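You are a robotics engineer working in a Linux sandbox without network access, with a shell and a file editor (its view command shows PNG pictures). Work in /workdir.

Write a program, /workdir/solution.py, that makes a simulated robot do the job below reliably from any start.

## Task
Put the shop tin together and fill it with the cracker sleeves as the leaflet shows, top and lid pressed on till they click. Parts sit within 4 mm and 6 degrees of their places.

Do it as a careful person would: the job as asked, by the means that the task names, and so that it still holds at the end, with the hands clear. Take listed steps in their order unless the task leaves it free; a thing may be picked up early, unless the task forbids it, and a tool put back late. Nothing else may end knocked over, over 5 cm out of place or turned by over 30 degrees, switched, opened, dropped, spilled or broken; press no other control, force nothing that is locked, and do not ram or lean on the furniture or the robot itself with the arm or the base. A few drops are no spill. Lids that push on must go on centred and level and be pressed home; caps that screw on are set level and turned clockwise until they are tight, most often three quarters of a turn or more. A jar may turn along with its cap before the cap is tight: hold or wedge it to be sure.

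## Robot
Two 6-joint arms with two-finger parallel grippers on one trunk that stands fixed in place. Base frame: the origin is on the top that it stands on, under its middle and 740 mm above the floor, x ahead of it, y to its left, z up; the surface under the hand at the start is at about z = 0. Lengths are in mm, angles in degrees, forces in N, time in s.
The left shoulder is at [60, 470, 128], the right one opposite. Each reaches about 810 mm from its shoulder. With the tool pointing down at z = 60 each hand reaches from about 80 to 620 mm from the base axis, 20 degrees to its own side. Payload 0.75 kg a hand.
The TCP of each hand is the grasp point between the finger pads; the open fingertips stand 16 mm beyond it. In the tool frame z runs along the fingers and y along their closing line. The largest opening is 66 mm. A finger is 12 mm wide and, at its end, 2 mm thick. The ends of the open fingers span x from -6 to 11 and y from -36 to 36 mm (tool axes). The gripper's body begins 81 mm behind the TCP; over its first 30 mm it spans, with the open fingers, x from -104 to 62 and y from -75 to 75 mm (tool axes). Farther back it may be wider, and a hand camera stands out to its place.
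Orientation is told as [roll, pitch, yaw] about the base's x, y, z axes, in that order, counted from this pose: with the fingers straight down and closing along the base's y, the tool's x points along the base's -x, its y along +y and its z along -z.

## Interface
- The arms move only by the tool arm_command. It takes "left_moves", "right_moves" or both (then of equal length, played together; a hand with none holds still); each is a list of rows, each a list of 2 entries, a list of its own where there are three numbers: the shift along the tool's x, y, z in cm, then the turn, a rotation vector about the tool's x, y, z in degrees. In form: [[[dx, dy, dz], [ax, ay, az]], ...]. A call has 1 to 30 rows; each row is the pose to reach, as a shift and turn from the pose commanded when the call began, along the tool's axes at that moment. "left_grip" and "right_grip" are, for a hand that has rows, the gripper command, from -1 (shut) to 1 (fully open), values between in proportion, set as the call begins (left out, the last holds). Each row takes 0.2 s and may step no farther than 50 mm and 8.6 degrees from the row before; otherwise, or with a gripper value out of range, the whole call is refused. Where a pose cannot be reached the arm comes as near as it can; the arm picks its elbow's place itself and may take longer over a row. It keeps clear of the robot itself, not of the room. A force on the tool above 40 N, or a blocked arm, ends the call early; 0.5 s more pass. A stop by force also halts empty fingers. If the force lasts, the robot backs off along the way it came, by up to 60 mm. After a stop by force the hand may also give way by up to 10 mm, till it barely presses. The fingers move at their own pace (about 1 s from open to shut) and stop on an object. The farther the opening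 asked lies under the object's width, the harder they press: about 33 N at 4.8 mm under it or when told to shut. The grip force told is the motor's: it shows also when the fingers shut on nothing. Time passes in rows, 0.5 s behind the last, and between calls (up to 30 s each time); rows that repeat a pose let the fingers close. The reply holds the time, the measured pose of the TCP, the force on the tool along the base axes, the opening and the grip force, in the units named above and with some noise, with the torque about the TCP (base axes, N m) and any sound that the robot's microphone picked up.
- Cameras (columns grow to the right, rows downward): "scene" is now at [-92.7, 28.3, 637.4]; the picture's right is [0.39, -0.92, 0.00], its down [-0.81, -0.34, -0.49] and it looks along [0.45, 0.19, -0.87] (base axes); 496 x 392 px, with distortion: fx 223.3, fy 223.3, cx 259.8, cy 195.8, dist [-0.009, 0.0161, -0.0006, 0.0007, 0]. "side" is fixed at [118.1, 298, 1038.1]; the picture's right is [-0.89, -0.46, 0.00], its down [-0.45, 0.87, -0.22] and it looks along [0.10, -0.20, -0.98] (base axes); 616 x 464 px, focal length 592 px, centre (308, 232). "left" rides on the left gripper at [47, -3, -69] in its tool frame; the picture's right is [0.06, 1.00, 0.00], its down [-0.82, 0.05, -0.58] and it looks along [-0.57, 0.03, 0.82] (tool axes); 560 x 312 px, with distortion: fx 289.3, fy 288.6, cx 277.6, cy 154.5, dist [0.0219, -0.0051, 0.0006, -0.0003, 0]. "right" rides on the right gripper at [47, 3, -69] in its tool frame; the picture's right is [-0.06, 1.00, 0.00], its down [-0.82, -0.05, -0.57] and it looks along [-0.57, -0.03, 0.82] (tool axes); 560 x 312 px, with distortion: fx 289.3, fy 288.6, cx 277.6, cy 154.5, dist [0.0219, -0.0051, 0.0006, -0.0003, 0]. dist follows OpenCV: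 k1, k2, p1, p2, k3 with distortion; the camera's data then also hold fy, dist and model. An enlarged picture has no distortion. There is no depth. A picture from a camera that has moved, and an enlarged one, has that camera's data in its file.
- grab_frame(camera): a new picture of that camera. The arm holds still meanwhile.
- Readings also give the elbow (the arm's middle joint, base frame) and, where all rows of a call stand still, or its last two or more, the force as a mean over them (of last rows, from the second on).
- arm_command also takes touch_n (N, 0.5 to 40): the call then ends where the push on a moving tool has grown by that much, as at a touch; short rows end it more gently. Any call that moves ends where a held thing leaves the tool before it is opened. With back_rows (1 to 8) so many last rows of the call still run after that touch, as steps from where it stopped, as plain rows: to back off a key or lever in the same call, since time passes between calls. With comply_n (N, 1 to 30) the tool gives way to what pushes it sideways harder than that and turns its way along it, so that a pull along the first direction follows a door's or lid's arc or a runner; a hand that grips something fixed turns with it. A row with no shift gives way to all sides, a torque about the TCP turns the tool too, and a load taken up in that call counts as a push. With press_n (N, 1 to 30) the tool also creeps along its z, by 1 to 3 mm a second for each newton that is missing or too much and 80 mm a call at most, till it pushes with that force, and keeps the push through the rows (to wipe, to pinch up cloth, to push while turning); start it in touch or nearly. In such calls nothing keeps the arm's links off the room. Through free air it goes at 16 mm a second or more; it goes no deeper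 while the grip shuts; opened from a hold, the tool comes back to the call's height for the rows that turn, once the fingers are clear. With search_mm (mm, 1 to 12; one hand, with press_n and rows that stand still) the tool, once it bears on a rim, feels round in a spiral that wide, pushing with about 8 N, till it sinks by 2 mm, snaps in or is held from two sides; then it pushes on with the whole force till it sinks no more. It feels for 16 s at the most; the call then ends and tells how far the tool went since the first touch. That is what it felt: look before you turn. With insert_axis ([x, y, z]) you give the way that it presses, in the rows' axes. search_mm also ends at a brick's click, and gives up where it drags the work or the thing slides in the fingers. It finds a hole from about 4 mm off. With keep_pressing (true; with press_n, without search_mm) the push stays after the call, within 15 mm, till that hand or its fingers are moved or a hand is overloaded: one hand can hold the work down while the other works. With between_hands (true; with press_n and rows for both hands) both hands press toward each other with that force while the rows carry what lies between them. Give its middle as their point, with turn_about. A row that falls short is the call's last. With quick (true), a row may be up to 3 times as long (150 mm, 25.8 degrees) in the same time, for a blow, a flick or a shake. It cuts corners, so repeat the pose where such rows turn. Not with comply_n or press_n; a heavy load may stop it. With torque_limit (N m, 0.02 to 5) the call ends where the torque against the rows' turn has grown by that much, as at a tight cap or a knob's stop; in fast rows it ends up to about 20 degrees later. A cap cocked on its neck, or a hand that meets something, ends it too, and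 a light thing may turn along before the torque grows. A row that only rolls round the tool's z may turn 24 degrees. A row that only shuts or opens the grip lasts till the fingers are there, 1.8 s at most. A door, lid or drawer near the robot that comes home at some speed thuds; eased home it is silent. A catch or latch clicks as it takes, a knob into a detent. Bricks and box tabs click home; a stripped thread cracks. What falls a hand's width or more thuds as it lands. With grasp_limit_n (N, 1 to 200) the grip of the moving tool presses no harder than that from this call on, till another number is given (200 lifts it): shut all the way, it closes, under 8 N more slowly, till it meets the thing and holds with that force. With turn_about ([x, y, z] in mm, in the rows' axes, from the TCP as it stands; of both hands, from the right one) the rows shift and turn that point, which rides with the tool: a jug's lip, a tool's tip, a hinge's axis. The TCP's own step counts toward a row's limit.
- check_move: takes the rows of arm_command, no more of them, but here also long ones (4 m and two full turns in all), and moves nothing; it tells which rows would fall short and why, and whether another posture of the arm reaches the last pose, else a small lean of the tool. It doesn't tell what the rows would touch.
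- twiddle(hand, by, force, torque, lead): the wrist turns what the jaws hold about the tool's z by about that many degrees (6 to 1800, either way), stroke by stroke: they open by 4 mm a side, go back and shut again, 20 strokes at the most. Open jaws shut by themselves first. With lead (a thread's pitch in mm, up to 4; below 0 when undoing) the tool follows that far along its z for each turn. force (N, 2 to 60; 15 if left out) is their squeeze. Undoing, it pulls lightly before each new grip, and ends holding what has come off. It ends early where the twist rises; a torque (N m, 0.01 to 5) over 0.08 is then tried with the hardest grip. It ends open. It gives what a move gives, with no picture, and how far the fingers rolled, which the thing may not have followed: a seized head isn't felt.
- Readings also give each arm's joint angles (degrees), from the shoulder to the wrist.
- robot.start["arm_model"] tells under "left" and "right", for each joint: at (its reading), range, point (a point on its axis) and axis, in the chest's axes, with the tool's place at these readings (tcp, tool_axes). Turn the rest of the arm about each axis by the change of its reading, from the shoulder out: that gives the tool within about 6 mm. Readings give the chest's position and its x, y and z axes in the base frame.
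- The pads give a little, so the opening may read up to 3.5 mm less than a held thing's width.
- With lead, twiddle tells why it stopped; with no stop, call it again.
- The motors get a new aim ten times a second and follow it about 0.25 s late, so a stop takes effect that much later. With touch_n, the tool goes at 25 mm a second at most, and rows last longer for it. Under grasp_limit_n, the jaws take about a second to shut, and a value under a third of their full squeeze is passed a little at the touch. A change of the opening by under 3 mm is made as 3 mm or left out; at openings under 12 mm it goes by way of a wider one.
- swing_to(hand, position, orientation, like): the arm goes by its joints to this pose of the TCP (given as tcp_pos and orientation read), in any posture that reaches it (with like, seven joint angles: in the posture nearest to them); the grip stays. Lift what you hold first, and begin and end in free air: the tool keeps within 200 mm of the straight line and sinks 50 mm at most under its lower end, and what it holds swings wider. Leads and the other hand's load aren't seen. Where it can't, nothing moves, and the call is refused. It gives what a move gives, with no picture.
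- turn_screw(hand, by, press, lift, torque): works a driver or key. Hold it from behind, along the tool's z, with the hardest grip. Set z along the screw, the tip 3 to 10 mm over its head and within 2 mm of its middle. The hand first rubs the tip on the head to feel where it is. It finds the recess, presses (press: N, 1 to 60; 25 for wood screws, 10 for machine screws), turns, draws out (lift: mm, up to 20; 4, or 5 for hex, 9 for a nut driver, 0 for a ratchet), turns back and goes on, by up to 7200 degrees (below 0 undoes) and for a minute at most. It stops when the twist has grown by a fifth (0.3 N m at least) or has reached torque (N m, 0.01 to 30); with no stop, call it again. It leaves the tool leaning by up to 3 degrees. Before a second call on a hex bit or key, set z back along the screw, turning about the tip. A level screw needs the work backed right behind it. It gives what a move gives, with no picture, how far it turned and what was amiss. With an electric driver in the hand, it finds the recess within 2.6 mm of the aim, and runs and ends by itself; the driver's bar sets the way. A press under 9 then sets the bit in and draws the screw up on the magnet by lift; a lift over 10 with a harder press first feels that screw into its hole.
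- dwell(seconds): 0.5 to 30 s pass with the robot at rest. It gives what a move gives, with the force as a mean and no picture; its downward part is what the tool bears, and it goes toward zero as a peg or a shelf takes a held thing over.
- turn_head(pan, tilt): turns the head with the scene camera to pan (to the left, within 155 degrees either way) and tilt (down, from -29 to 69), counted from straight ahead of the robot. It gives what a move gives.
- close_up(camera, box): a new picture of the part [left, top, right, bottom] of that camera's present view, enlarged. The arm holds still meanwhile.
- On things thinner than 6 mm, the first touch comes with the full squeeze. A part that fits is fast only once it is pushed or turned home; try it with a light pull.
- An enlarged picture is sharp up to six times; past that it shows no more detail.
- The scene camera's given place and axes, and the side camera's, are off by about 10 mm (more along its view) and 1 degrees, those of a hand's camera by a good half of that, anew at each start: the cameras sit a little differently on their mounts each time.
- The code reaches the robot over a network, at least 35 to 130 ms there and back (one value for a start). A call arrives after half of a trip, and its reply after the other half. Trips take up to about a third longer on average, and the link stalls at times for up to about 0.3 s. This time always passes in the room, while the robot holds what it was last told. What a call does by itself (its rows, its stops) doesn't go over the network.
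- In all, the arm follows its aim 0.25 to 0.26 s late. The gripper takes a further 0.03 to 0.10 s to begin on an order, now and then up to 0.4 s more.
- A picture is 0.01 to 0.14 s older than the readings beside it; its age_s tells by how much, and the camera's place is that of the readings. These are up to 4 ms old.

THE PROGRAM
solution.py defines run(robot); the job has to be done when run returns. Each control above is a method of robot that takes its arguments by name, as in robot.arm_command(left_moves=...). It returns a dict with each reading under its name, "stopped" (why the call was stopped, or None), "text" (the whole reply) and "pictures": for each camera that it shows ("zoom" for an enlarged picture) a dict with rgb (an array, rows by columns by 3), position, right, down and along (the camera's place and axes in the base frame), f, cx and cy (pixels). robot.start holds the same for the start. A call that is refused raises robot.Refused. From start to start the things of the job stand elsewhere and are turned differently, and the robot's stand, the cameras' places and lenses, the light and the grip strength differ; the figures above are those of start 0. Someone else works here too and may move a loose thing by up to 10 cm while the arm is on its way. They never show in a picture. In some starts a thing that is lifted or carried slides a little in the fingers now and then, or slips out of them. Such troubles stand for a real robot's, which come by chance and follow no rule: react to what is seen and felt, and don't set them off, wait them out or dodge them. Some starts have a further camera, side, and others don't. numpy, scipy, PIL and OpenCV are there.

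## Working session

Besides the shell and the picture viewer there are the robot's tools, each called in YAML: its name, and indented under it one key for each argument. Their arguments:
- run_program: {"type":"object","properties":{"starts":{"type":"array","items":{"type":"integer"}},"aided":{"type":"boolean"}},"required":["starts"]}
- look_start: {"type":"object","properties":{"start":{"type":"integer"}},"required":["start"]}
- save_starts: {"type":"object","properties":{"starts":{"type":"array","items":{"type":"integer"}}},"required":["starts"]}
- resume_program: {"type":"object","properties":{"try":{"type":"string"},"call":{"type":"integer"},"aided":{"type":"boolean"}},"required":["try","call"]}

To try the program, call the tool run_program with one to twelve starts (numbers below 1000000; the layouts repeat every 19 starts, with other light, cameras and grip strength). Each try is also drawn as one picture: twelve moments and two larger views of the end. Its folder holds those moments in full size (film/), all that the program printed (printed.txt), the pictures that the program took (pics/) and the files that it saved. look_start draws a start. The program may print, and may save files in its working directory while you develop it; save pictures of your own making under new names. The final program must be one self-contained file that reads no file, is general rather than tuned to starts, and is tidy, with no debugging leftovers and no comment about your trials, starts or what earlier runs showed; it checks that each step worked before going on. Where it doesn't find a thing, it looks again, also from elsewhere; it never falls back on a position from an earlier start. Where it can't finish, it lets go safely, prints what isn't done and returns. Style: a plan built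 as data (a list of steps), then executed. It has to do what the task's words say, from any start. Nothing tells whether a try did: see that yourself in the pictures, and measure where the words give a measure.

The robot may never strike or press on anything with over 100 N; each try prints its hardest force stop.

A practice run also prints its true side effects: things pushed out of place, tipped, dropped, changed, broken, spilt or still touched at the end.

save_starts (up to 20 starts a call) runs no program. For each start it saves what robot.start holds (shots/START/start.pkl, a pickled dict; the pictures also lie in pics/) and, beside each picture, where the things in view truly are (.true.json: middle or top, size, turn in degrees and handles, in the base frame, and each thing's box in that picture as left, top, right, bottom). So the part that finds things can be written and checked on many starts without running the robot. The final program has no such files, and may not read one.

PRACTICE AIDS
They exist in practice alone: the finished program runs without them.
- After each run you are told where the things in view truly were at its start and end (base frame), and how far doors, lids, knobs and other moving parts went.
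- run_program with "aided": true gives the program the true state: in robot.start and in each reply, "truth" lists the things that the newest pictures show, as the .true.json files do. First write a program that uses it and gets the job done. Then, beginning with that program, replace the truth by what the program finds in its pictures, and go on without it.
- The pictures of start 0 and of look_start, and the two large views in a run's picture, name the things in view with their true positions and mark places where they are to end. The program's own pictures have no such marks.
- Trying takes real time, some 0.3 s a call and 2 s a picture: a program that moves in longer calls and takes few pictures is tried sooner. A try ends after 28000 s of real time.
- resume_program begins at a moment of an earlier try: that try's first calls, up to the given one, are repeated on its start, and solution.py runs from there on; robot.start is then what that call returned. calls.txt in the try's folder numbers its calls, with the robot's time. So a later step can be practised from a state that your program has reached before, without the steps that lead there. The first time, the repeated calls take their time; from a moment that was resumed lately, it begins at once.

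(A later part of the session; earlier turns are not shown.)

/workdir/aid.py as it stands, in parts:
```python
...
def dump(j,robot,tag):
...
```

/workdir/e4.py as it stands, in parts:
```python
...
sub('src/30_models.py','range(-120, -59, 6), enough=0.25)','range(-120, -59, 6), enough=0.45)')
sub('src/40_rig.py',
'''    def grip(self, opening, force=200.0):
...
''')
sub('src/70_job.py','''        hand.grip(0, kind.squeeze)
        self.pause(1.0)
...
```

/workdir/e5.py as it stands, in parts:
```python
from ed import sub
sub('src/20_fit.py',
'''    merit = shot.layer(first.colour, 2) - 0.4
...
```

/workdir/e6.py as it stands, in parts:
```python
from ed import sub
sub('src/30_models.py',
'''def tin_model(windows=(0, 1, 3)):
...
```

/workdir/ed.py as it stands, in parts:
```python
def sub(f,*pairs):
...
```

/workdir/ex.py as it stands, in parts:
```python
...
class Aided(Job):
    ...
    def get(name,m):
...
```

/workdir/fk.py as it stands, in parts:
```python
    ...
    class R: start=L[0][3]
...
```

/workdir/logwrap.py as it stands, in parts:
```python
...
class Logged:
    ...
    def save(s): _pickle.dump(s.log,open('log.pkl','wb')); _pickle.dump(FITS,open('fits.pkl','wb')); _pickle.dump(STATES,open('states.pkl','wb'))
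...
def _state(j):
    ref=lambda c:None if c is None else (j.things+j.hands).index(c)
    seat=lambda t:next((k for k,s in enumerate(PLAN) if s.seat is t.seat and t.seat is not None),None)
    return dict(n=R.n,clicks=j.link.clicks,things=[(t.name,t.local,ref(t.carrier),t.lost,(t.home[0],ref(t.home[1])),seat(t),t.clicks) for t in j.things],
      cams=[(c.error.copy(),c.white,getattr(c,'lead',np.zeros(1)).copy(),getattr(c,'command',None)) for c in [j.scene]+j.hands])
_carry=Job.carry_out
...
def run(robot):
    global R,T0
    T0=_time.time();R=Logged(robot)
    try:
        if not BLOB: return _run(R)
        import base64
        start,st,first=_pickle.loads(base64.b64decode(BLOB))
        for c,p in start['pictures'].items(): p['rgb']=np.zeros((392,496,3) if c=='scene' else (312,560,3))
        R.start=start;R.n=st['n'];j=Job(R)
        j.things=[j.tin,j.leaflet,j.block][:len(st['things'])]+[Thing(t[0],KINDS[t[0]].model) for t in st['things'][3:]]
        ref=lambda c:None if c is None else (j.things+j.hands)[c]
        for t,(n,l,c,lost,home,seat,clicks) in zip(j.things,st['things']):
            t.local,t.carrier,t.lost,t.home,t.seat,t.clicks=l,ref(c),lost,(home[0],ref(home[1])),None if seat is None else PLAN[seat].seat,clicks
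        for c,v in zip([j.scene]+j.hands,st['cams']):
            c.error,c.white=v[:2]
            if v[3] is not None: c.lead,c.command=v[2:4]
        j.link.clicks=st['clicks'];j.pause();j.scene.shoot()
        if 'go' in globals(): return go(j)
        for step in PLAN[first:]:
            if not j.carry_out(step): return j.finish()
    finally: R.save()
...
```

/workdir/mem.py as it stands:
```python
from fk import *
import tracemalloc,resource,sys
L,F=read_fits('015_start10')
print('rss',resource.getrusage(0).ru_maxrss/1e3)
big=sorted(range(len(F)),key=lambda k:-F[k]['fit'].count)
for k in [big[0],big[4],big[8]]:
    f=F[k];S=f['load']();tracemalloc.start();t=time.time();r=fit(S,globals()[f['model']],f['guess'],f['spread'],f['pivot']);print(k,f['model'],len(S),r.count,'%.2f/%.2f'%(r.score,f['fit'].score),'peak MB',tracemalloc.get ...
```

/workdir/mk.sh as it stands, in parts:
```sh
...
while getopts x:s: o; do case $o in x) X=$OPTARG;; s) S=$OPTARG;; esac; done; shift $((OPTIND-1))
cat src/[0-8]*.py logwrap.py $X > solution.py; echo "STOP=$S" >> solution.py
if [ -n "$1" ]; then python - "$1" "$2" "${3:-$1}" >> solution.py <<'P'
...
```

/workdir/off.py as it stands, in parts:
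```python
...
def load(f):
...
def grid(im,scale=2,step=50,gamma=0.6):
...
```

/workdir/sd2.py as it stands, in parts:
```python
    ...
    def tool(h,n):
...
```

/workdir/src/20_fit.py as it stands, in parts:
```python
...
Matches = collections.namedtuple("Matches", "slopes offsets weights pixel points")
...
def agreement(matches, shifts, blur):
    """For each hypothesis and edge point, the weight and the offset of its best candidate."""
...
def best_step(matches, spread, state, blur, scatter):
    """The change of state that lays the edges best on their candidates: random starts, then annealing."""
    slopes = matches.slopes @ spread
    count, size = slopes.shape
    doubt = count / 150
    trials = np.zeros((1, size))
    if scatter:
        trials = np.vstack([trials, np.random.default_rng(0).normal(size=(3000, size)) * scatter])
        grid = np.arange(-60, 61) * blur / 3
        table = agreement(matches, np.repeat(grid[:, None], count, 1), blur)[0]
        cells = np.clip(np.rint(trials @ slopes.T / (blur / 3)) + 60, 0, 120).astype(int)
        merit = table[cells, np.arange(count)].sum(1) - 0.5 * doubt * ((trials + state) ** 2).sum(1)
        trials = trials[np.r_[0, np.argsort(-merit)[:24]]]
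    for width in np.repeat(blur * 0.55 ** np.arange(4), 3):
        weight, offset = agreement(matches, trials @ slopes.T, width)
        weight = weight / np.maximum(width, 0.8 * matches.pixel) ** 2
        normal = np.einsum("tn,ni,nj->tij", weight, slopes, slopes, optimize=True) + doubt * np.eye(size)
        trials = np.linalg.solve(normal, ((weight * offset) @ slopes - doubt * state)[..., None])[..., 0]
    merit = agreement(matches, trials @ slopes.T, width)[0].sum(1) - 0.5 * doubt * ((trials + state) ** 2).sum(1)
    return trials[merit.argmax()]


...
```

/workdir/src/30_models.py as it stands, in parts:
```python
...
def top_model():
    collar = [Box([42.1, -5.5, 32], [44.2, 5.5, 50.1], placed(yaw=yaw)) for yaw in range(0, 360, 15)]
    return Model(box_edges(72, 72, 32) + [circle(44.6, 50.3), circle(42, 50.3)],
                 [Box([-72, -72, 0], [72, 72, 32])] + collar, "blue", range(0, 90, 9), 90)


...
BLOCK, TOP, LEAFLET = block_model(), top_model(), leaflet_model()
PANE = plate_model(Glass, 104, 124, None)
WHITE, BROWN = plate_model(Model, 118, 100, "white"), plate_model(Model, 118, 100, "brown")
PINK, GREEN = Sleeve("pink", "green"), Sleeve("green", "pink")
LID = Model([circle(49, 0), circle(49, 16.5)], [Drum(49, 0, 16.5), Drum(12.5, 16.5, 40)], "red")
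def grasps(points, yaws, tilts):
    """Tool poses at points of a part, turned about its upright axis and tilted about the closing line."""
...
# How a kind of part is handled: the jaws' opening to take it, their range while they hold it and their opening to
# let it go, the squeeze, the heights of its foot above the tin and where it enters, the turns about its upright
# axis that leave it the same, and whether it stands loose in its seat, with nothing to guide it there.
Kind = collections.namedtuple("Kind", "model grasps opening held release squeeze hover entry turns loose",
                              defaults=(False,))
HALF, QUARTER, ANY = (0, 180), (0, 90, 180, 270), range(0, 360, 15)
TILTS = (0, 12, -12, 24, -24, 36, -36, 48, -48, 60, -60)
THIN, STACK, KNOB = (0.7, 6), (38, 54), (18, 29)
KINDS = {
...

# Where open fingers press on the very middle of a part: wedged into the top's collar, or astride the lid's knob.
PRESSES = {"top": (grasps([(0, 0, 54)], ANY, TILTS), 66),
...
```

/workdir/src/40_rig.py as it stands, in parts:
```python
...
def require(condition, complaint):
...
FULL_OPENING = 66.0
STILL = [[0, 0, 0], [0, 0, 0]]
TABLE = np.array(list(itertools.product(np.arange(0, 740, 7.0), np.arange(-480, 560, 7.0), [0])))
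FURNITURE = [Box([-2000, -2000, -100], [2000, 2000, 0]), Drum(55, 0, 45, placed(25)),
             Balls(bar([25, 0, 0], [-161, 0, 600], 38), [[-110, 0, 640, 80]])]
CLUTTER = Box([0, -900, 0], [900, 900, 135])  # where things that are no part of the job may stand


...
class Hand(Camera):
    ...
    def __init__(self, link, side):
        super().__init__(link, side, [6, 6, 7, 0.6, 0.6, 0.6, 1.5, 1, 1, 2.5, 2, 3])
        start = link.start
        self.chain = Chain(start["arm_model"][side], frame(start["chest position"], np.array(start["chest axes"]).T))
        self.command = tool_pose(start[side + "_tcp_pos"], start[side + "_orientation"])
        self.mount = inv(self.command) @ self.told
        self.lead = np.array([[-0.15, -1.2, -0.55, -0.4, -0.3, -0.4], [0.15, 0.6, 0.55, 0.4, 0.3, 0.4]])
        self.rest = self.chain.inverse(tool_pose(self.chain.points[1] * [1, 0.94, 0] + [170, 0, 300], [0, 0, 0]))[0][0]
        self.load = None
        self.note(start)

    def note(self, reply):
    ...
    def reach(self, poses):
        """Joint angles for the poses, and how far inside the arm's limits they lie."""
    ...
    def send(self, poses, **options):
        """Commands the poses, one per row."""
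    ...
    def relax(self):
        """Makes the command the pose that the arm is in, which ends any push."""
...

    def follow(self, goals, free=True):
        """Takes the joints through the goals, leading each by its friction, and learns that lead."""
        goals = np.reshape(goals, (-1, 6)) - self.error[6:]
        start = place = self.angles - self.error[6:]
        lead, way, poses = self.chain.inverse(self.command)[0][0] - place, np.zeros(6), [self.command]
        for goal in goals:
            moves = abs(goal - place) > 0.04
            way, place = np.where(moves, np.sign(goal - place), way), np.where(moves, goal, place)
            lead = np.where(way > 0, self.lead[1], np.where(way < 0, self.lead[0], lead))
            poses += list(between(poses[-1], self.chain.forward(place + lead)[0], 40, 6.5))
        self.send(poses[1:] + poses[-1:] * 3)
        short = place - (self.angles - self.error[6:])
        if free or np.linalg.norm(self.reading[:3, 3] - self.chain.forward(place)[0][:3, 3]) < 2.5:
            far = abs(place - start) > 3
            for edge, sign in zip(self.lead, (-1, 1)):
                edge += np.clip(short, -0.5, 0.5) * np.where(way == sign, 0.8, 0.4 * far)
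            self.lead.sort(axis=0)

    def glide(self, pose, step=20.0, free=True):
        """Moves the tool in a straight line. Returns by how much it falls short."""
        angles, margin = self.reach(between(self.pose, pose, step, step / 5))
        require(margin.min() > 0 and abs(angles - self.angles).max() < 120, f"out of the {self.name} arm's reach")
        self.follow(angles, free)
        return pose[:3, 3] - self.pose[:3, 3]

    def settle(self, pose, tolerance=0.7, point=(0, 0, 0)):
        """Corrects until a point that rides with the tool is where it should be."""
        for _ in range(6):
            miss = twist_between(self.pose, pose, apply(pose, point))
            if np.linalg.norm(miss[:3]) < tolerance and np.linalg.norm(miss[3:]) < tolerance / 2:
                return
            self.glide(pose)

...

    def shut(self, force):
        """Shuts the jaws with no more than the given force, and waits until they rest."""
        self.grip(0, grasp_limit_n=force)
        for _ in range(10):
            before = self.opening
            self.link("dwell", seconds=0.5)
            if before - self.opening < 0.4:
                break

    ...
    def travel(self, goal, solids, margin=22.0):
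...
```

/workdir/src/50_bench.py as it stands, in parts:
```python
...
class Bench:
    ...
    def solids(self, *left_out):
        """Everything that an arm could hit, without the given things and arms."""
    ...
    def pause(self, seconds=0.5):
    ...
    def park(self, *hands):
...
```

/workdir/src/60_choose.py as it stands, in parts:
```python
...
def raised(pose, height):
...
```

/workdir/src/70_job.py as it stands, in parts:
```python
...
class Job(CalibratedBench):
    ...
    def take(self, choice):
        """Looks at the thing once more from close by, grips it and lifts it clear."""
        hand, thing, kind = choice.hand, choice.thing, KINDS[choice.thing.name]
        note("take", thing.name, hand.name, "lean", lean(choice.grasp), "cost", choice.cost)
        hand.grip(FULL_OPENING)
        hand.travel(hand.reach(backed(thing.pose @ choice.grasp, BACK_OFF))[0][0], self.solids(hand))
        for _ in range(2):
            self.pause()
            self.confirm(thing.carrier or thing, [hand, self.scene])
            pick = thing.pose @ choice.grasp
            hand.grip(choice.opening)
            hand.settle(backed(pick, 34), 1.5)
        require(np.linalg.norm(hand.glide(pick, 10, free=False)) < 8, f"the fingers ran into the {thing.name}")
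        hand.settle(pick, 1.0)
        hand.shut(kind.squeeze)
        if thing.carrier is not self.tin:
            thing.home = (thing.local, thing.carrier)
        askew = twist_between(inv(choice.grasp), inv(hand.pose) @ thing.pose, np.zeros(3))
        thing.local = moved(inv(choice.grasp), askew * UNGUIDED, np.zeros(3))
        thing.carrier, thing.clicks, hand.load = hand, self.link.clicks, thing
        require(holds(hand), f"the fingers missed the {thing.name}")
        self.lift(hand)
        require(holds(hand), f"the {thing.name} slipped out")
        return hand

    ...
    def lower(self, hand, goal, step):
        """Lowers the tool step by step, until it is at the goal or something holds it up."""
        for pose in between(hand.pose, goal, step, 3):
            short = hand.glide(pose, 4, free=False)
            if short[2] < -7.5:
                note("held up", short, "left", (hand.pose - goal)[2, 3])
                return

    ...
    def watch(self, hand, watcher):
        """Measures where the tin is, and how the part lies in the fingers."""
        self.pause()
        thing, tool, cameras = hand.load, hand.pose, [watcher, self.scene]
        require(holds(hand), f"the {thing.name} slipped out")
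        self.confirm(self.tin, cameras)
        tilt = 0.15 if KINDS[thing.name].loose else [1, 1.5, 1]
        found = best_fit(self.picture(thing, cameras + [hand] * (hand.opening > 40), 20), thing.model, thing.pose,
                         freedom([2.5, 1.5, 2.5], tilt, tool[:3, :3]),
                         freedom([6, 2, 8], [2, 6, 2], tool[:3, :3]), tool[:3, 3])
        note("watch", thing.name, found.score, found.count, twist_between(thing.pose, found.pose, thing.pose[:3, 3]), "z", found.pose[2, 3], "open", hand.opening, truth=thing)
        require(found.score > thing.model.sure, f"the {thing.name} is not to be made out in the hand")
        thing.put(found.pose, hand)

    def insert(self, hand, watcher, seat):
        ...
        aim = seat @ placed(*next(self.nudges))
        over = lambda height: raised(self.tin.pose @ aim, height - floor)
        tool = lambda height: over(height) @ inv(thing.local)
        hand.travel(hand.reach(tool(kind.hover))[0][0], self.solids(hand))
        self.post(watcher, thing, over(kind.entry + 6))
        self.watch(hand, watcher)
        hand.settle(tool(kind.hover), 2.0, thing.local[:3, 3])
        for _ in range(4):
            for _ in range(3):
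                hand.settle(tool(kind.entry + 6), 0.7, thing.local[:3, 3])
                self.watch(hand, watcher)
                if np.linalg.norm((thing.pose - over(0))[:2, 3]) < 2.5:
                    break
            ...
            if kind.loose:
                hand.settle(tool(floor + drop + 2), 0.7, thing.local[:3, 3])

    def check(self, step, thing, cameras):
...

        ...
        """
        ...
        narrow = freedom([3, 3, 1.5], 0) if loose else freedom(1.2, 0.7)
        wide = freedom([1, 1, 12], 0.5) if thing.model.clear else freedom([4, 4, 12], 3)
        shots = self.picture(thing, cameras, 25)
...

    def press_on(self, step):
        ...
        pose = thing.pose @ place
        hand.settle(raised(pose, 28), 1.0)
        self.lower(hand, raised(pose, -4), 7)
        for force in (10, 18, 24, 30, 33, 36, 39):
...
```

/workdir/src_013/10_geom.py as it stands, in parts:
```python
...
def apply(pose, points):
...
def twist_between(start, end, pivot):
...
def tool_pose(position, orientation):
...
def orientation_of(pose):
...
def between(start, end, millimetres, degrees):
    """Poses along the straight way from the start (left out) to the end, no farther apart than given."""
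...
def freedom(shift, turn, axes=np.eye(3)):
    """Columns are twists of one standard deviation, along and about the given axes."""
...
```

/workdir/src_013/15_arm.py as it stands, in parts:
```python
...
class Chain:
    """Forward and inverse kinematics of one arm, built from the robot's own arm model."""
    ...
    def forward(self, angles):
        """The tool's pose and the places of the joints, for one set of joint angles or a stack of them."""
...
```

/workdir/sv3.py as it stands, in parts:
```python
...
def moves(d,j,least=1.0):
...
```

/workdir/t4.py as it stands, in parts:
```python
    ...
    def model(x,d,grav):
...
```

```bash
cd /workdir && cat > ex4.py <<'EOF'
def run(robot):
    global R,T0
    T0=_time.time();R=Logged(robot);j=Job(R)
    for h in j.hands: h.relax()
    j.park(*j.hands);h=j.hands[1]
    P=tool_pose([300,-120,220],[0,-15,0]);q=h.reach(P)[0][0];h.travel(q,j.solids(h))
    def swing(p):
        j.link("swing_to",hand=h.name,position=p[:3,3].tolist(),orientation=orientation_of(p).tolist());h.command=p
    ways={'1row':lambda p:h.send([p]),'4rows':lambda p:h.send([p]*4),'fine':lambda p:h.send(list(between(h.command,p,4,.8))+[p]*3),'swing':swing}
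    out={}
    for name,go in ways.items():
        rng=np.random.default_rng(1);rows=[]
        for k in range(40):
            t=q+(-1)**k*np.array([1,1,-1,1,1,1])*rng.uniform(.9,1.9,6)*[.7,1,1,1,1,1];p=h.chain.forward(t)[0]
            go(p);a=h.angles;j.pause();rows.append(np.r_[t,a,h.angles])
        out[name]=np.array(rows);l=out[name][2:,:6]-out[name][2:,12:]
        note(name,'sd',np.sqrt((l[::2].var(0)+l[1::2].var(0))/2)*.999,'+',l[::2].mean(0)*.5,'-',l[1::2].mean(0)*.5)
    _pickle.dump(out,open('exp.pkl','wb'));R.save()
EOF
./mk.sh -x ex4.py
```

```text
(no output)
```

run_program:
  starts: [14]
  aided: true

```text
start 14: the program ran to its end; ended at 410 s after 325 calls; force stops 0; side effects: none; picture: runs/017_start14/film.png
truly, at the start (base frame, mm): blue shop tin middle [307.0, 63.0, 58.0], turned -69.0 degrees; clear pane middle [282.0, 225.0, 74.0], turned -78.0 degrees; clear pane middle [326.0, 234.0, 74.0], turned -78.0 degrees; clear pane middle [370.0, 244.0, 74.0], turned -78.0 degrees; white divider middle [411.0, 253.0, 62.0], turned -78.0 degrees; brown divider middle [455.0, 262.0, 62.0], turned -78.0 degrees; green cracker sleeve middle [126.0, 80.0, 63.0], turned -128.0 degrees; green cracker sleeve middle [476.0, -32.0, 63.0], turned -156.0 degrees; pink cracker sleeve middle [552.0, -284.0, 63.0], turned -85.0 degrees; pink cracker sleeve middle [468.0, -167.0, 63.0], turned -133.0 degrees; blue tin top middle [341.0, -139.0, 26.0], turned 4.0 degrees; red tin lid middle [236.0, 422.0, 20.0], turned -124.0 degrees; slotted block middle [367.0, 243.0, 17.0], turned -78.0 degrees; small green cracker middle [356.0, -285.0, 14.0], turned -20.0 degrees; small green cracker middle [271.0, -285.0, 14.0],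 turned -90.0 degrees; small green cracker middle [441.0, -285.0, 14.0], turned 50.0 degrees
truly, at the end (base frame, mm): blue shop tin middle [307.0, 63.0, 58.0], turned -69.0 degrees; clear pane middle [282.0, 225.0, 74.0], turned -78.0 degrees; clear pane middle [326.0, 234.0, 74.0], turned -78.0 degrees; clear pane middle [370.0, 244.0, 74.0], turned -78.0 degrees; white divider middle [411.0, 253.0, 62.0], turned -78.0 degrees; brown divider middle [455.0, 262.0, 62.0], turned -78.0 degrees; green cracker sleeve middle [126.0, 80.0, 63.0], turned -128.0 degrees; green cracker sleeve middle [476.0, -32.0, 63.0], turned -156.0 degrees; pink cracker sleeve middle [552.0, -284.0, 63.0], turned -85.0 degrees; pink cracker sleeve middle [468.0, -167.0, 63.0], turned -133.0 degrees; blue tin top middle [341.0, -139.0, 26.0], turned 4.0 degrees; red tin lid middle [236.0, 422.0, 20.0], turned -124.0 degrees; small green cracker middle [271.0, -285.0, 14.0], turned -90.0 degrees; small green cracker middle [356.0, -285.0, 14.0], turned -20.0 degrees; small green cracker middle [441.0, -285.0, 14.0], turned 50.0 degrees; cracker board middle [356.0, -328.0, 4.0], turned -90.0 degrees
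```

```bash
cd /workdir && python - <<'EOF'
import pickle,numpy as np,glob
np.set_printoptions(suppress=True,precision=2,linewidth=200,sign=' ')
E=pickle.load(open(glob.glob('runs/017*')[0]+'/exp.pkl','rb'));Rr={}
for n,a in E.items():
    l=a[2:,:6]-a[2:,12:];r=l.copy();r[::2]-=l[::2].mean(0);r[1::2]-=l[1::2].mean(0);Rr[n]=r
    print(n,'sd',r.std(0),'+',l[::2].mean(0),'-',l[1::2].mean(0),'c23 %.2f c35 %.2f'%(np.corrcoef(r[:,1],r[:,2])[0,1],np.corrcoef(r[:,2],r[:,4])[0,1]))
for n in Rr: print(n,[round(np.corrcoef(Rr[n][:,2],Rr[m][:,2])[0,1],2) for m in Rr])
EOF
```

```text
1row sd [ 0.13  0.16  0.2   0.11  0.17  0.23] + [ 0.07 -0.16 -0.79  0.1   0.14  0.16] - [-0.28 -2.19  0.05 -0.21 -0.23 -0.28] c23 -0.81 c35 -0.73
4rows sd [ 0.12  0.22  0.34  0.14  0.25  0.18] + [ 0.04 -0.25 -0.7   0.13  0.15  0.04] - [-0.19 -2.25  0.09 -0.29 -0.2  -0.23] c23 -0.89 c35 -0.89
fine sd [ 0.09  0.13  0.17  0.1   0.18  0.19] + [ 0.04 -0.19 -0.75  0.12  0.2  -0.05] - [-0.25 -2.24  0.11 -0.23 -0.23 -0.24] c23 -0.85 c35 -0.89
swing sd [ 0.08  0.11  0.15  0.11  0.18  0.14] + [ 0.13 -0.12 -0.88  0.1   0.24  0.13] - [-0.17 -2.18  0.07 -0.29 -0.22 -0.14] c23 -0.93 c35 -0.95
1row [np.float64(1.0), np.float64(-0.18), np.float64(-0.13), np.float64(-0.01)]
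4rows [np.float64(-0.18), np.float64(1.0), np.float64(-0.03), np.float64(0.22)]
fine [np.float64(-0.13), np.float64(-0.03), np.float64(1.0), np.float64(0.01)]
swing [np.float64(-0.01), np.float64(0.22), np.float64(0.01), np.float64(1.0)]
```

```bash
cd /workdir && cat > sv5.py <<'EOF'
from sv3 import *
def G(ch,q):
    T,pl=ch.forward(q+np.vstack([np.zeros(6),np.eye(6)]));H=np.array([pl[2][:,2],pl[4][:,2],(T@[-20,0,-110,1])[:,2]])
    return (H[:,1:]-H[:,:1])*57.3/300
rows={j:[] for j in range(6)}
for i,d in enumerate(D):
    ch=Chain(d['model'],d['chest']);g={}
    for j in range(6):
        for e,s,v in moves(d,j):
            if e['n'] not in g: g[e['n']]=G(ch,e['q'])
            rows[j].append([i,s,(e['cmd']-e['q'])[j],*g[e['n']][:,j],e['t']])
def rob(X,y):
    w=np.ones(len(y))
    for _ in range(5): c=np.linalg.lstsq(X*w[:,None],y*w,rcond=None)[0];r=y-X@c;w=1/np.sqrt(1+(r/.4)**2)
    return c,r
mad=lambda r:round(1.48*np.median(abs(r)),3)
for j in range(6):
    A=np.array(rows[j]);s=A[:,1];y=A[:,2];one=s*0+1;g=A[:,3:6]
    for name,gg in (('none',g[:,:0]),('hand',g[:,2:]),('elb+2hand',(g[:,:1]+2*g[:,2:])/3),('all',g)):
        if j==0 and name!='none': continue
        X=np.c_[one,gg];X=np.c_[X*(s<0)[:,None],X*(s>0)[:,None]];c,r=rob(X,y);out=[]
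        for gain in (0,.1,.2,.35,.8):
            E=[];cur=None
            for a,x in zip(A,r):
                if a[0]!=cur: cur=a[0];off={1:0,-1:0}
                m=x-off[a[1]];E.append(m);off[a[1]]+=gain*np.clip(m,-.5,.5);off[-a[1]]+=.5*gain*np.clip(m,-.5,.5)
            out.append(mad(np.array(E)))
        if name!='all' or j==1: print('j',j+1,name,c,np.array(out))
EOF
python sv5.py
```

```text
j 1 none [-0.19  0.16] [ 0.17  0.17  0.18  0.19  0.23]
j 2 none [-1.52 -0.16] [ 0.51  0.5   0.47  0.46  0.44]
j 2 hand [ 0.04  1.52  0.49  0.45] [ 0.19  0.19  0.19  0.2   0.23]
j 2 elb+2hand [-0.47  1.56  0.36  0.47] [ 0.19  0.19  0.19  0.2   0.23]
j 2 all [-1.06  1.17 -0.89  1.29  0.1   0.45 -0.25  0.3 ] [ 0.19  0.19  0.19  0.2   0.23]
j 3 none [-0.81  0.04] [ 0.31  0.3   0.3   0.31  0.35]
j 3 hand [-0.67  0.14  0.34  0.28] [ 0.3   0.29  0.3   0.31  0.35]
j 3 elb+2hand [-0.67  0.21  0.34  0.42] [ 0.3   0.29  0.3   0.31  0.35]
j 4 none [-0.15  0.31] [ 0.26  0.26  0.27  0.28  0.3 ]
j 4 hand [-0.12  1.48  0.17  1.65] [ 0.18  0.19  0.2   0.2   0.23]
j 4 elb+2hand [-0.12  2.22  0.17  2.48] [ 0.18  0.19  0.2   0.2   0.23]
j 5 none [-0.26  0.18] [ 0.26  0.27  0.27  0.28  0.31]
j 5 hand [-0.19  0.79  0.24  0.79] [ 0.26  0.26  0.27  0.27  0.3 ]
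j 5 elb+2hand [-0.19  1.19  0.24  1.19] [ 0.26  0.26  0.27  0.27  0.3 ]
j 6 none [-0.18  0.14] [ 0.26  0.26  0.27  0.28  0.32]
j 6 hand [-0.18  0.82  0.16  1.52] [ 0.26  0.27  0.27  0.28  0.32]
j 6 elb+2hand [-0.18  1.23  0.16  2.28] [ 0.26  0.27  0.27  0.28  0.32]
```

```bash
cd /workdir && cp -r src src_015 && cat > e7.py <<'EOF'
from ed import sub
s=open('src/40_rig.py').read()
a=s.index('    def follow(self');b=s.index('    def glide(self')
s=s[:a]+'''    def lead(self, angles, way):
        """How far the command must lie from the joints for each to go down (-1), stand still (0) or go up (1)."""
        heights = (self.chain.forward(angles + np.eye(7, 6, -1))[0] @ [-20, 0, -110, 1])[:, 2]
        low, high = self.friction + SAG * (heights[1:] - heights[0])
        return (low + high) / 2 + way * (high - low) / 2

    def follow(self, goals, free=True, **options):
        """Takes the joints through the goals, each with its lead. In free air, what it lacks is learnt."""
        place, way, poses = self.angles - self.error[6:], np.zeros(6), [self.command]
        for goal in np.reshape(goals, (-1, 6)) - self.error[6:]:
            moves = abs(goal - place) > 0.07
            way, place = np.where(moves, np.sign(goal - place), way), np.where(moves, goal, place)
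            poses += list(between(poses[-1], self.chain.forward(place + self.lead(place, way))[0], 40, 6.5))
        self.send(poses[1:] + poses[-1:] * 3, **options)
        if free:
            self.friction += 0.2 * np.clip(place + self.error[6:] - self.angles, -0.5, 0.5) * [way < 0, way > 0]

'''+s[b:]
a=s.index('    def settle(self');b=s.index('    def shut(self')
s=s[:a]+'''    def settle(self, pose, tolerance=0.9, point=(0, 0, 0)):
        """Corrects until a point that rides with the tool is where it should be; its height matters least."""
        for _ in range(12):
            if np.linalg.norm(twist_between(self.pose, pose, apply(pose, point)) * [1, 1, 0.4, 1, 1, 1]) < tolerance:
                return
            self.glide(pose)

    def grip(self, opening, **options):
        """Sets the jaws while the arm stands still."""
        value = float(np.clip(2 * opening / FULL_OPENING - 1, -1, 1))
        self.follow(self.angles, **{self.name + "_grip": value}, **options)

'''+s[b:]
open('src/40_rig.py','w').write(s)
sub('src/40_rig.py',
'''        self.lead = np.array([[-0.15, -1.2, -0.55, -0.4, -0.3, -0.4], [0.15, 0.6, 0.55, 0.4, 0.3, 0.4]])
''','''        self.friction = np.array(FRICTION)
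''',
'''STILL = [[0, 0, 0], [0, 0, 0]]
''','''STILL = [[0, 0, 0], [0, 0, 0]]
# The joints trail their command, on the way down and on the way up, by their friction (degrees) and by their sag
# (degrees for each mm that one degree lifts the gripper).
FRICTION = [[-0.19, 0.04, -0.67, -0.12, -0.19, -0.18], [0.16, 0.49, 0.34, 0.17, 0.24, 0.15]]
SAG = np.array([[0, 0.29, 0.027, 0.29, 0.15, 0], [0, 0.086, 0.053, 0.3, 0.15, 0]])
''')
for f in ('logwrap.py','fk.py'):
    s=open(f).read().replace("getattr(c,'lead',np.zeros(1)).copy()","getattr(c,'friction',np.zeros(1)).copy()").replace("c.lead,c.command=v[2:4]","c.friction,c.command=v[2:4]");open(f,'w').write(s)
sub('src/20_fit.py',
'''        grid = np.arange(-60, 61) * blur / 3
        table = agreement(matches, np.repeat(grid[:, None], count, 1), blur)[0]
        cells = np.clip(np.rint(trials @ slopes.T / (blur / 3)) + 60, 0, 120).astype(int)
        merit = table[cells, np.arange(count)].sum(1) - 0.5 * doubt * ((trials + state) ** 2).sum(1)
''','''        grid, some = np.arange(-60, 61) * blur / 3, np.arange(0, count, count // 700 + 1)
        table = agreement(Matches(*(part[some] for part in matches)), grid[:, None], blur)[0] * count / len(some)
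        cells = np.clip(np.rint(trials @ slopes[some].T / (blur / 3)) + 60, 0, 120).astype(int)
        merit = table[cells, np.arange(len(some))].sum(1) - 0.5 * doubt * ((trials + state) ** 2).sum(1)
''')
EOF
python e7.py && python mem.py && cat > ex4.py <<'EOF'
def run(robot):
    global R,T0
    T0=_time.time();R=Logged(robot);j=Job(R)
    for h in j.hands: h.relax()
    j.park(*j.hands);rng=np.random.default_rng(0);out=[];pt=np.array([0,0,120.])
    for h,sg in zip(j.hands,(1,-1)):
        for k in range(14):
            P=tool_pose([rng.uniform(220,340),sg*rng.uniform(0,100),rng.uniform(215,240)],[sg*-10,rng.uniform(-30,-10),rng.uniform(-30,30)])
            q,m=h.reach(P)
            if m[0]<3: continue
            h.travel(q[0],j.solids(h));e=lambda:twist_between(h.pose,P,apply(P,pt));first=e();n=R.n
            h.settle(P,.9,pt);n=R.n-n;a=e();j.pause();b=e();h.grip(50+16*(k%2));j.pause();out.append(np.r_[n,first,a,b,e()])
        j.park(h)
    _pickle.dump(np.array(out),open('exp.pkl','wb'));note([h.friction.round(2).tolist() for h in j.hands]);R.save()
EOF
./mk.sh -x ex4.py
```

```text
rss 145.8
41 WINDOWS 13 3473 0.31/0.31 peak MB 154.972021 kept 119.106029 2.1536450386047363 (388, 496, 3)
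110 TIN 2 1334 0.54/0.54 peak MB 52.516163 kept 19.103764 0.6756265163421631 (312, 560, 3)
71 TIN 2 1298 0.59/0.59 peak MB 51.614012 kept 19.099495 0.5916233062744141 (312, 560, 3)
```

run_program:
  starts: [14]
  aided: true

```text
start 14: the program ran to its end; ended at 272 s after 187 calls; force stops 0; side effects: none; picture: runs/018_start14/film.png
truly, at the start (base frame, mm): blue shop tin middle [307.0, 63.0, 58.0], turned -69.0 degrees; clear pane middle [282.0, 225.0, 74.0], turned -78.0 degrees; clear pane middle [326.0, 234.0, 74.0], turned -78.0 degrees; clear pane middle [370.0, 244.0, 74.0], turned -78.0 degrees; white divider middle [411.0, 253.0, 62.0], turned -78.0 degrees; brown divider middle [455.0, 262.0, 62.0], turned -78.0 degrees; green cracker sleeve middle [126.0, 80.0, 63.0], turned -128.0 degrees; green cracker sleeve middle [476.0, -32.0, 63.0], turned -156.0 degrees; pink cracker sleeve middle [552.0, -284.0, 63.0], turned -85.0 degrees; pink cracker sleeve middle [468.0, -167.0, 63.0], turned -133.0 degrees; blue tin top middle [341.0, -139.0, 26.0], turned 4.0 degrees; red tin lid middle [236.0, 422.0, 20.0], turned -124.0 degrees; slotted block middle [367.0, 243.0, 17.0], turned -78.0 degrees; small green cracker middle [356.0, -285.0, 14.0], turned -20.0 degrees; small green cracker middle [271.0, -285.0, 14.0], turned -90.0 degrees; small green cracker middle [441.0, -285.0, 14.0], turned 50.0 degrees
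truly, at the end (base frame, mm): blue shop tin middle [307.0, 63.0, 58.0], turned -69.0 degrees; clear pane middle [282.0, 225.0, 74.0], turned -78.0 degrees; clear pane middle [326.0, 234.0, 74.0], turned -78.0 degrees; clear pane middle [370.0, 244.0, 74.0], turned -78.0 degrees; white divider middle [411.0, 253.0, 62.0], turned -78.0 degrees; brown divider middle [455.0, 262.0, 62.0], turned -78.0 degrees; green cracker sleeve middle [126.0, 80.0, 63.0], turned -128.0 degrees; green cracker sleeve middle [476.0, -32.0, 63.0], turned -156.0 degrees; pink cracker sleeve middle [552.0, -284.0, 63.0], turned -85.0 degrees; pink cracker sleeve middle [468.0, -167.0, 63.0], turned -133.0 degrees; blue tin top middle [341.0, -139.0, 26.0], turned 4.0 degrees; red tin lid middle [236.0, 422.0, 20.0], turned -124.0 degrees; bamboo post middle [228.0, -508.0, 69.0], turned -90.0 degrees; small yellow cracker middle [271.0, -371.0, 14.0], turned -60.0 degrees; small yellow cracker middle [356.0, -371.0, 14.0], turned 10.0 degrees; post holder middle [228.0, -590.0, 10.0], turned -90.0 degrees
```

```bash
cd /workdir && cat runs/018*/out.txt; python - <<'EOF'
import pickle,numpy as np,glob
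np.set_printoptions(suppress=True,precision=1,linewidth=200,sign=' ')
E=pickle.load(open(glob.glob('runs/018*')[0]+'/exp.pkl','rb'));print(E[:,0])
for k,n in enumerate(('first','settled','paused','gripped')): A=E[:,1+6*k:7+6*k];print(n,np.sqrt((A**2).mean(0)),np.linalg.norm(A[:,:2],axis=1))
EOF
```

```text
187/271 f-1 [[[-0.15, 0.1, -0.7, -0.11, 0.02, -0.26], [0.22, 0.59, 0.25, 0.11, 0.25, 0.17]], [[-0.32, -0.08, -0.72, -0.01, -0.14, -0.33], [0.17, 0.62, 0.36, 0.22, 0.24, 0.17]]]
[ 2.  6.  4.  2.  0.  2.  2.  2.  0.  1.  0.  9.  0.  1.  0.  5.  8.  1.  0.  6.  1.  1.  3.  1.  2.  2.  5.  1.]
first [ 1.   1.   1.1  0.2  0.1  0.2] [ 2.6  1.7  1.3  0.8  0.5  1.8  1.   1.4  0.5  1.6  0.7  0.8  0.8  1.4  0.6  1.6  0.9  2.9  0.4  2.4  1.   0.9  2.1  0.9  0.9  1.3  2.2  1. ]
settled [ 0.4  0.4  0.7  0.1  0.1  0.1] [ 0.5  0.5  0.4  0.4  0.5  0.8  0.8  0.4  0.5  0.4  0.7  0.4  0.8  0.6  0.6  0.4  0.5  0.7  0.4  0.7  0.8  0.4  0.6  0.3  0.8  0.7  0.2  0.7]
paused [ 0.4  0.4  0.8  0.1  0.1  0.1] [ 0.6  0.5  0.4  0.2  0.7  0.8  0.6  0.5  0.7  0.4  0.8  0.2  0.9  0.6  0.9  0.3  0.6  0.7  0.2  0.9  0.7  0.4  0.9  0.2  0.5  0.6  0.2  0.6]
gripped [ 0.6  0.7  1.   0.1  0.1  0.1] [ 0.5  1.1  0.5  1.1  0.8  1.   1.   1.1  0.8  0.3  0.5  0.1  1.   0.7  1.1  0.1  0.7  1.   0.9  1.5  0.7  0.5  1.3  0.8  0.3  1.3  0.2  0.5]
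```

```bash
cd /workdir && cat > e7.py <<'EOF'
from ed import sub
sub('src/40_rig.py',
'''            self.friction += 0.2 * np.clip(place + self.error[6:] - self.angles, -0.5, 0.5) * [way < 0, way > 0]
''','''            short = np.clip(place + self.error[6:] - self.angles, -0.5, 0.5)
            self.friction = np.clip(self.friction + 0.2 * short * [way < 0, way > 0], FRICTION - 0.4, FRICTION + 0.4)
''',
'self.friction = np.array(FRICTION)','self.friction = FRICTION',
'''FRICTION = [[-0.19, 0.04, -0.67, -0.12, -0.19, -0.18], [0.16, 0.49, 0.34, 0.17, 0.24, 0.15]]''',
'''FRICTION = np.array([[-0.19, 0.04, -0.67, -0.12, -0.19, -0.18], [0.16, 0.49, 0.34, 0.17, 0.24, 0.15]])''')
sub('src/70_job.py',
'''        """Lowers the tool step by step, until it is at the goal or something holds it up."""
        for pose in between(hand.pose, goal, step, 3):
''','''        """Lowers the tool step by step from right above the goal, until it is there or something holds it up."""
        for pose in between(raised(goal, (hand.pose - goal)[2, 3]), goal, step, 3):
''',
'''        tilt = 0.15 if KINDS[thing.name].loose else [1, 1.5, 1]
''','''        sway = np.array(KINDS[thing.name].sway)
''',
'''                         freedom([2.5, 1.5, 2.5], tilt, tool[:3, :3]),
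                         freedom([6, 2, 8], [2, 6, 2], tool[:3, :3]), tool[:3, 3])
''','''                         freedom([2.5, 1.2, 2.5], sway, tool[:3, :3]),
                         freedom([6, 1.5, 8], sway + [0.6, 4.5, 0.6], tool[:3, :3]), tool[:3, 3])
''',
'''        require(found.score > thing.model.sure, f"the {thing.name} is not to be made out in the hand")''',
'''        require(found.score > 0.6 * thing.model.sure, f"the {thing.name} is not to be made out in the hand")''',
'''            for _ in range(3):
                hand.settle(tool(kind.entry + 6), 0.7, thing.local[:3, 3])
''','''            for _ in range(3):
                hand.settle(tool(kind.entry + 6), point=thing.local[:3, 3])
''',
'''                    break
            hand.settle(tool(kind.entry + 6), 0.7, thing.local[:3, 3])
''','''                    break
            hand.settle(tool(kind.entry + 6), point=thing.local[:3, 3])
''',
'''hand.settle(tool(floor + drop + 2), 0.7, thing.local[:3, 3])''','''hand.settle(tool(floor + drop + 2), point=thing.local[:3, 3])''',
'''        hand.settle(pick, 1.0)
''','''        hand.settle(pick)
''',
'''        hand.settle(raised(pose, 28), 1.0)
''','''        hand.settle(raised(pose, 28))
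''',
'''        wide = freedom([1, 1, 12], 0.5) if''','''        wide = freedom([1, 1, 8], 0.5) if''')
sub('src/30_models.py',
'''# let it go, the squeeze, the heights of its foot above the tin and where it enters, the turns about its upright
# axis that leave it the same, and whether it stands loose in its seat, with nothing to guide it there.
Kind = collections.namedtuple("Kind", "model grasps opening held release squeeze hover entry turns loose",
                              defaults=(False,))
''','''# let it go, the squeeze, how it may sway about the tool's axes, the heights of its foot above the tin and where it
# enters, the turns about its upright axis that leave it the same, and whether it stands loose in its seat.
Kind = collections.namedtuple("Kind", "model grasps opening held release squeeze sway hover entry turns loose")
''')
s=open('src/30_models.py').read()
a=s.index('THIN, STACK, KNOB =');b=s.index('# Where open fingers press')
s=s[:a]+'''PLATE = Kind(None, None, opening=26, held=(0.7, 6), release=12, squeeze=200, sway=(0.4, 1.5, 0.4), hover=146,
             entry=128, turns=HALF, loose=False)
STACK = Kind(None, grasps([(0, 0, 122)], ANY, TILTS), opening=66, held=(38, 54), release=57, squeeze=6,
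             sway=(0.15, 0.15, 0.15), hover=146, entry=130, turns=ANY, loose=True)
KINDS = {
    "pane": PLATE._replace(model=PANE, grasps=grasps([(x, 0, 115) for x in (0, -18, 18)], HALF, TILTS), release=10,
                           hover=134, entry=115),
    "white divider": PLATE._replace(model=WHITE, grasps=grasps([(-22, 0, 91), (22, 0, 91)], HALF, TILTS)),
    "brown divider": PLATE._replace(model=BROWN, grasps=grasps([(-28, 0, 91), (28, 0, 91)], HALF, TILTS)),
    "pink sleeve": STACK._replace(model=PINK),
    "green sleeve": STACK._replace(model=GREEN),
    "top": Kind(TOP, grasps([(0, -43.3, 53), (0, 43.3, 53)], ANY, (0, 8, -8, 16, -16, 24, -24)), opening=22,
                held=(0.7, 6), release=14, squeeze=200, sway=(1, 1.5, 2), hover=148, entry=115, turns=QUARTER,
                loose=False),
    "lid": Kind(LID, grasps([(0, 0, 37)], ANY, TILTS), opening=50, held=(18, 29), release=44, squeeze=200,
                sway=(1, 1.5, 1), hover=175, entry=156, turns=ANY, loose=False),
}

'''+s[b:]
s=s.replace('''+ collar, "blue", range(0, 90, 9), 90)''','''+ collar, "blue", range(0, 90, 9), 90, sure=0.2)''')
open('src/30_models.py','w').write(s)
EOF
python e7.py && ./mk.sh && sed -n '/== 4/,/== 5/p' runs/015_start12/out.txt | cut -c1-140 | head -14; python - <<'EOF'
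import pickle
L=pickle.load(open('/workdir/runs/015_start12/log.pkl','rb'))
for l in L[165:172]: print(l[0],l[1],l[3].get('left_tcp_pos'),l[3].get('left_opening'))
EOF
```

```text
150/235 f99 == 4 fit the right pane real 377
151/235 f99 take pane left lean 0 cost 4.11
156/244 f100 confirm block 0.51 714 [-0.38 -0.02 0.01] T- [5.6 -0.3 0] tilt 0
161/249 f101 confirm block 0.52 717 [-0.02 0.09 0.03] T- [6 -0.3 0] tilt 0
169/263 f101 !! None stopped in row 7 (left hand): the held thing left the tool; the commanded pose is now the measured one
169/263 f101 TROUBLE the left arm was stopped: stopped in row 7 (left hand): the held thing left the tool; the commanded pose is now the mea
175/271 f102 slot pane 0.52 117
175/271 f102 take pane left lean 0 cost 4.14
180/280 f103 confirm block 0.51 740 [0.33 0.01 0.03] T- [6 -0.4 0] tilt 0
185/285 f104 confirm block 0.5 751 [-0.08 -0.08 -0.04] T- [5.7 -0.4 0] tilt 0
197/308 f105 confirm tin 0.5 1356 [-0.98 0.48 0.05] T- [6.3 -0.8 0.5] tilt 0
199/308 f108 watch pane 0.51 288 [-0.3 0.9 1.7 0 -0.1 0.2] z 137.1 open 1.9 T- [7 0 0.6] tilt 1
204/313 f109 confirm tin 0.51 1356 [0.01 0.07 0] T- [7.3 -1.2 0.5] tilt 0
206/313 f112 watch pane 0.57 290 [0.1 -0.2 0.1 -0.1 0 -0.1] z 121.14 open 1.9 T- [7.4 -1.1 -1.1] tilt 0
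165 arm_command [282.1, 183.8, 128.6] 26.0
166 arm_command [282.2, 183.3, 128.7] 1.9
167 dwell [282.4, 183.2, 128.9] 1.9
168 arm_command [282.2, 183.3, 159.0] 1.9
169 arm_command [280.4, 183.0, 270.7] 0.0
170 dwell [280.5, 183.0, 270.7] 0.0
171 swing_to [280.8, 183.0, 270.1] 0.0
```

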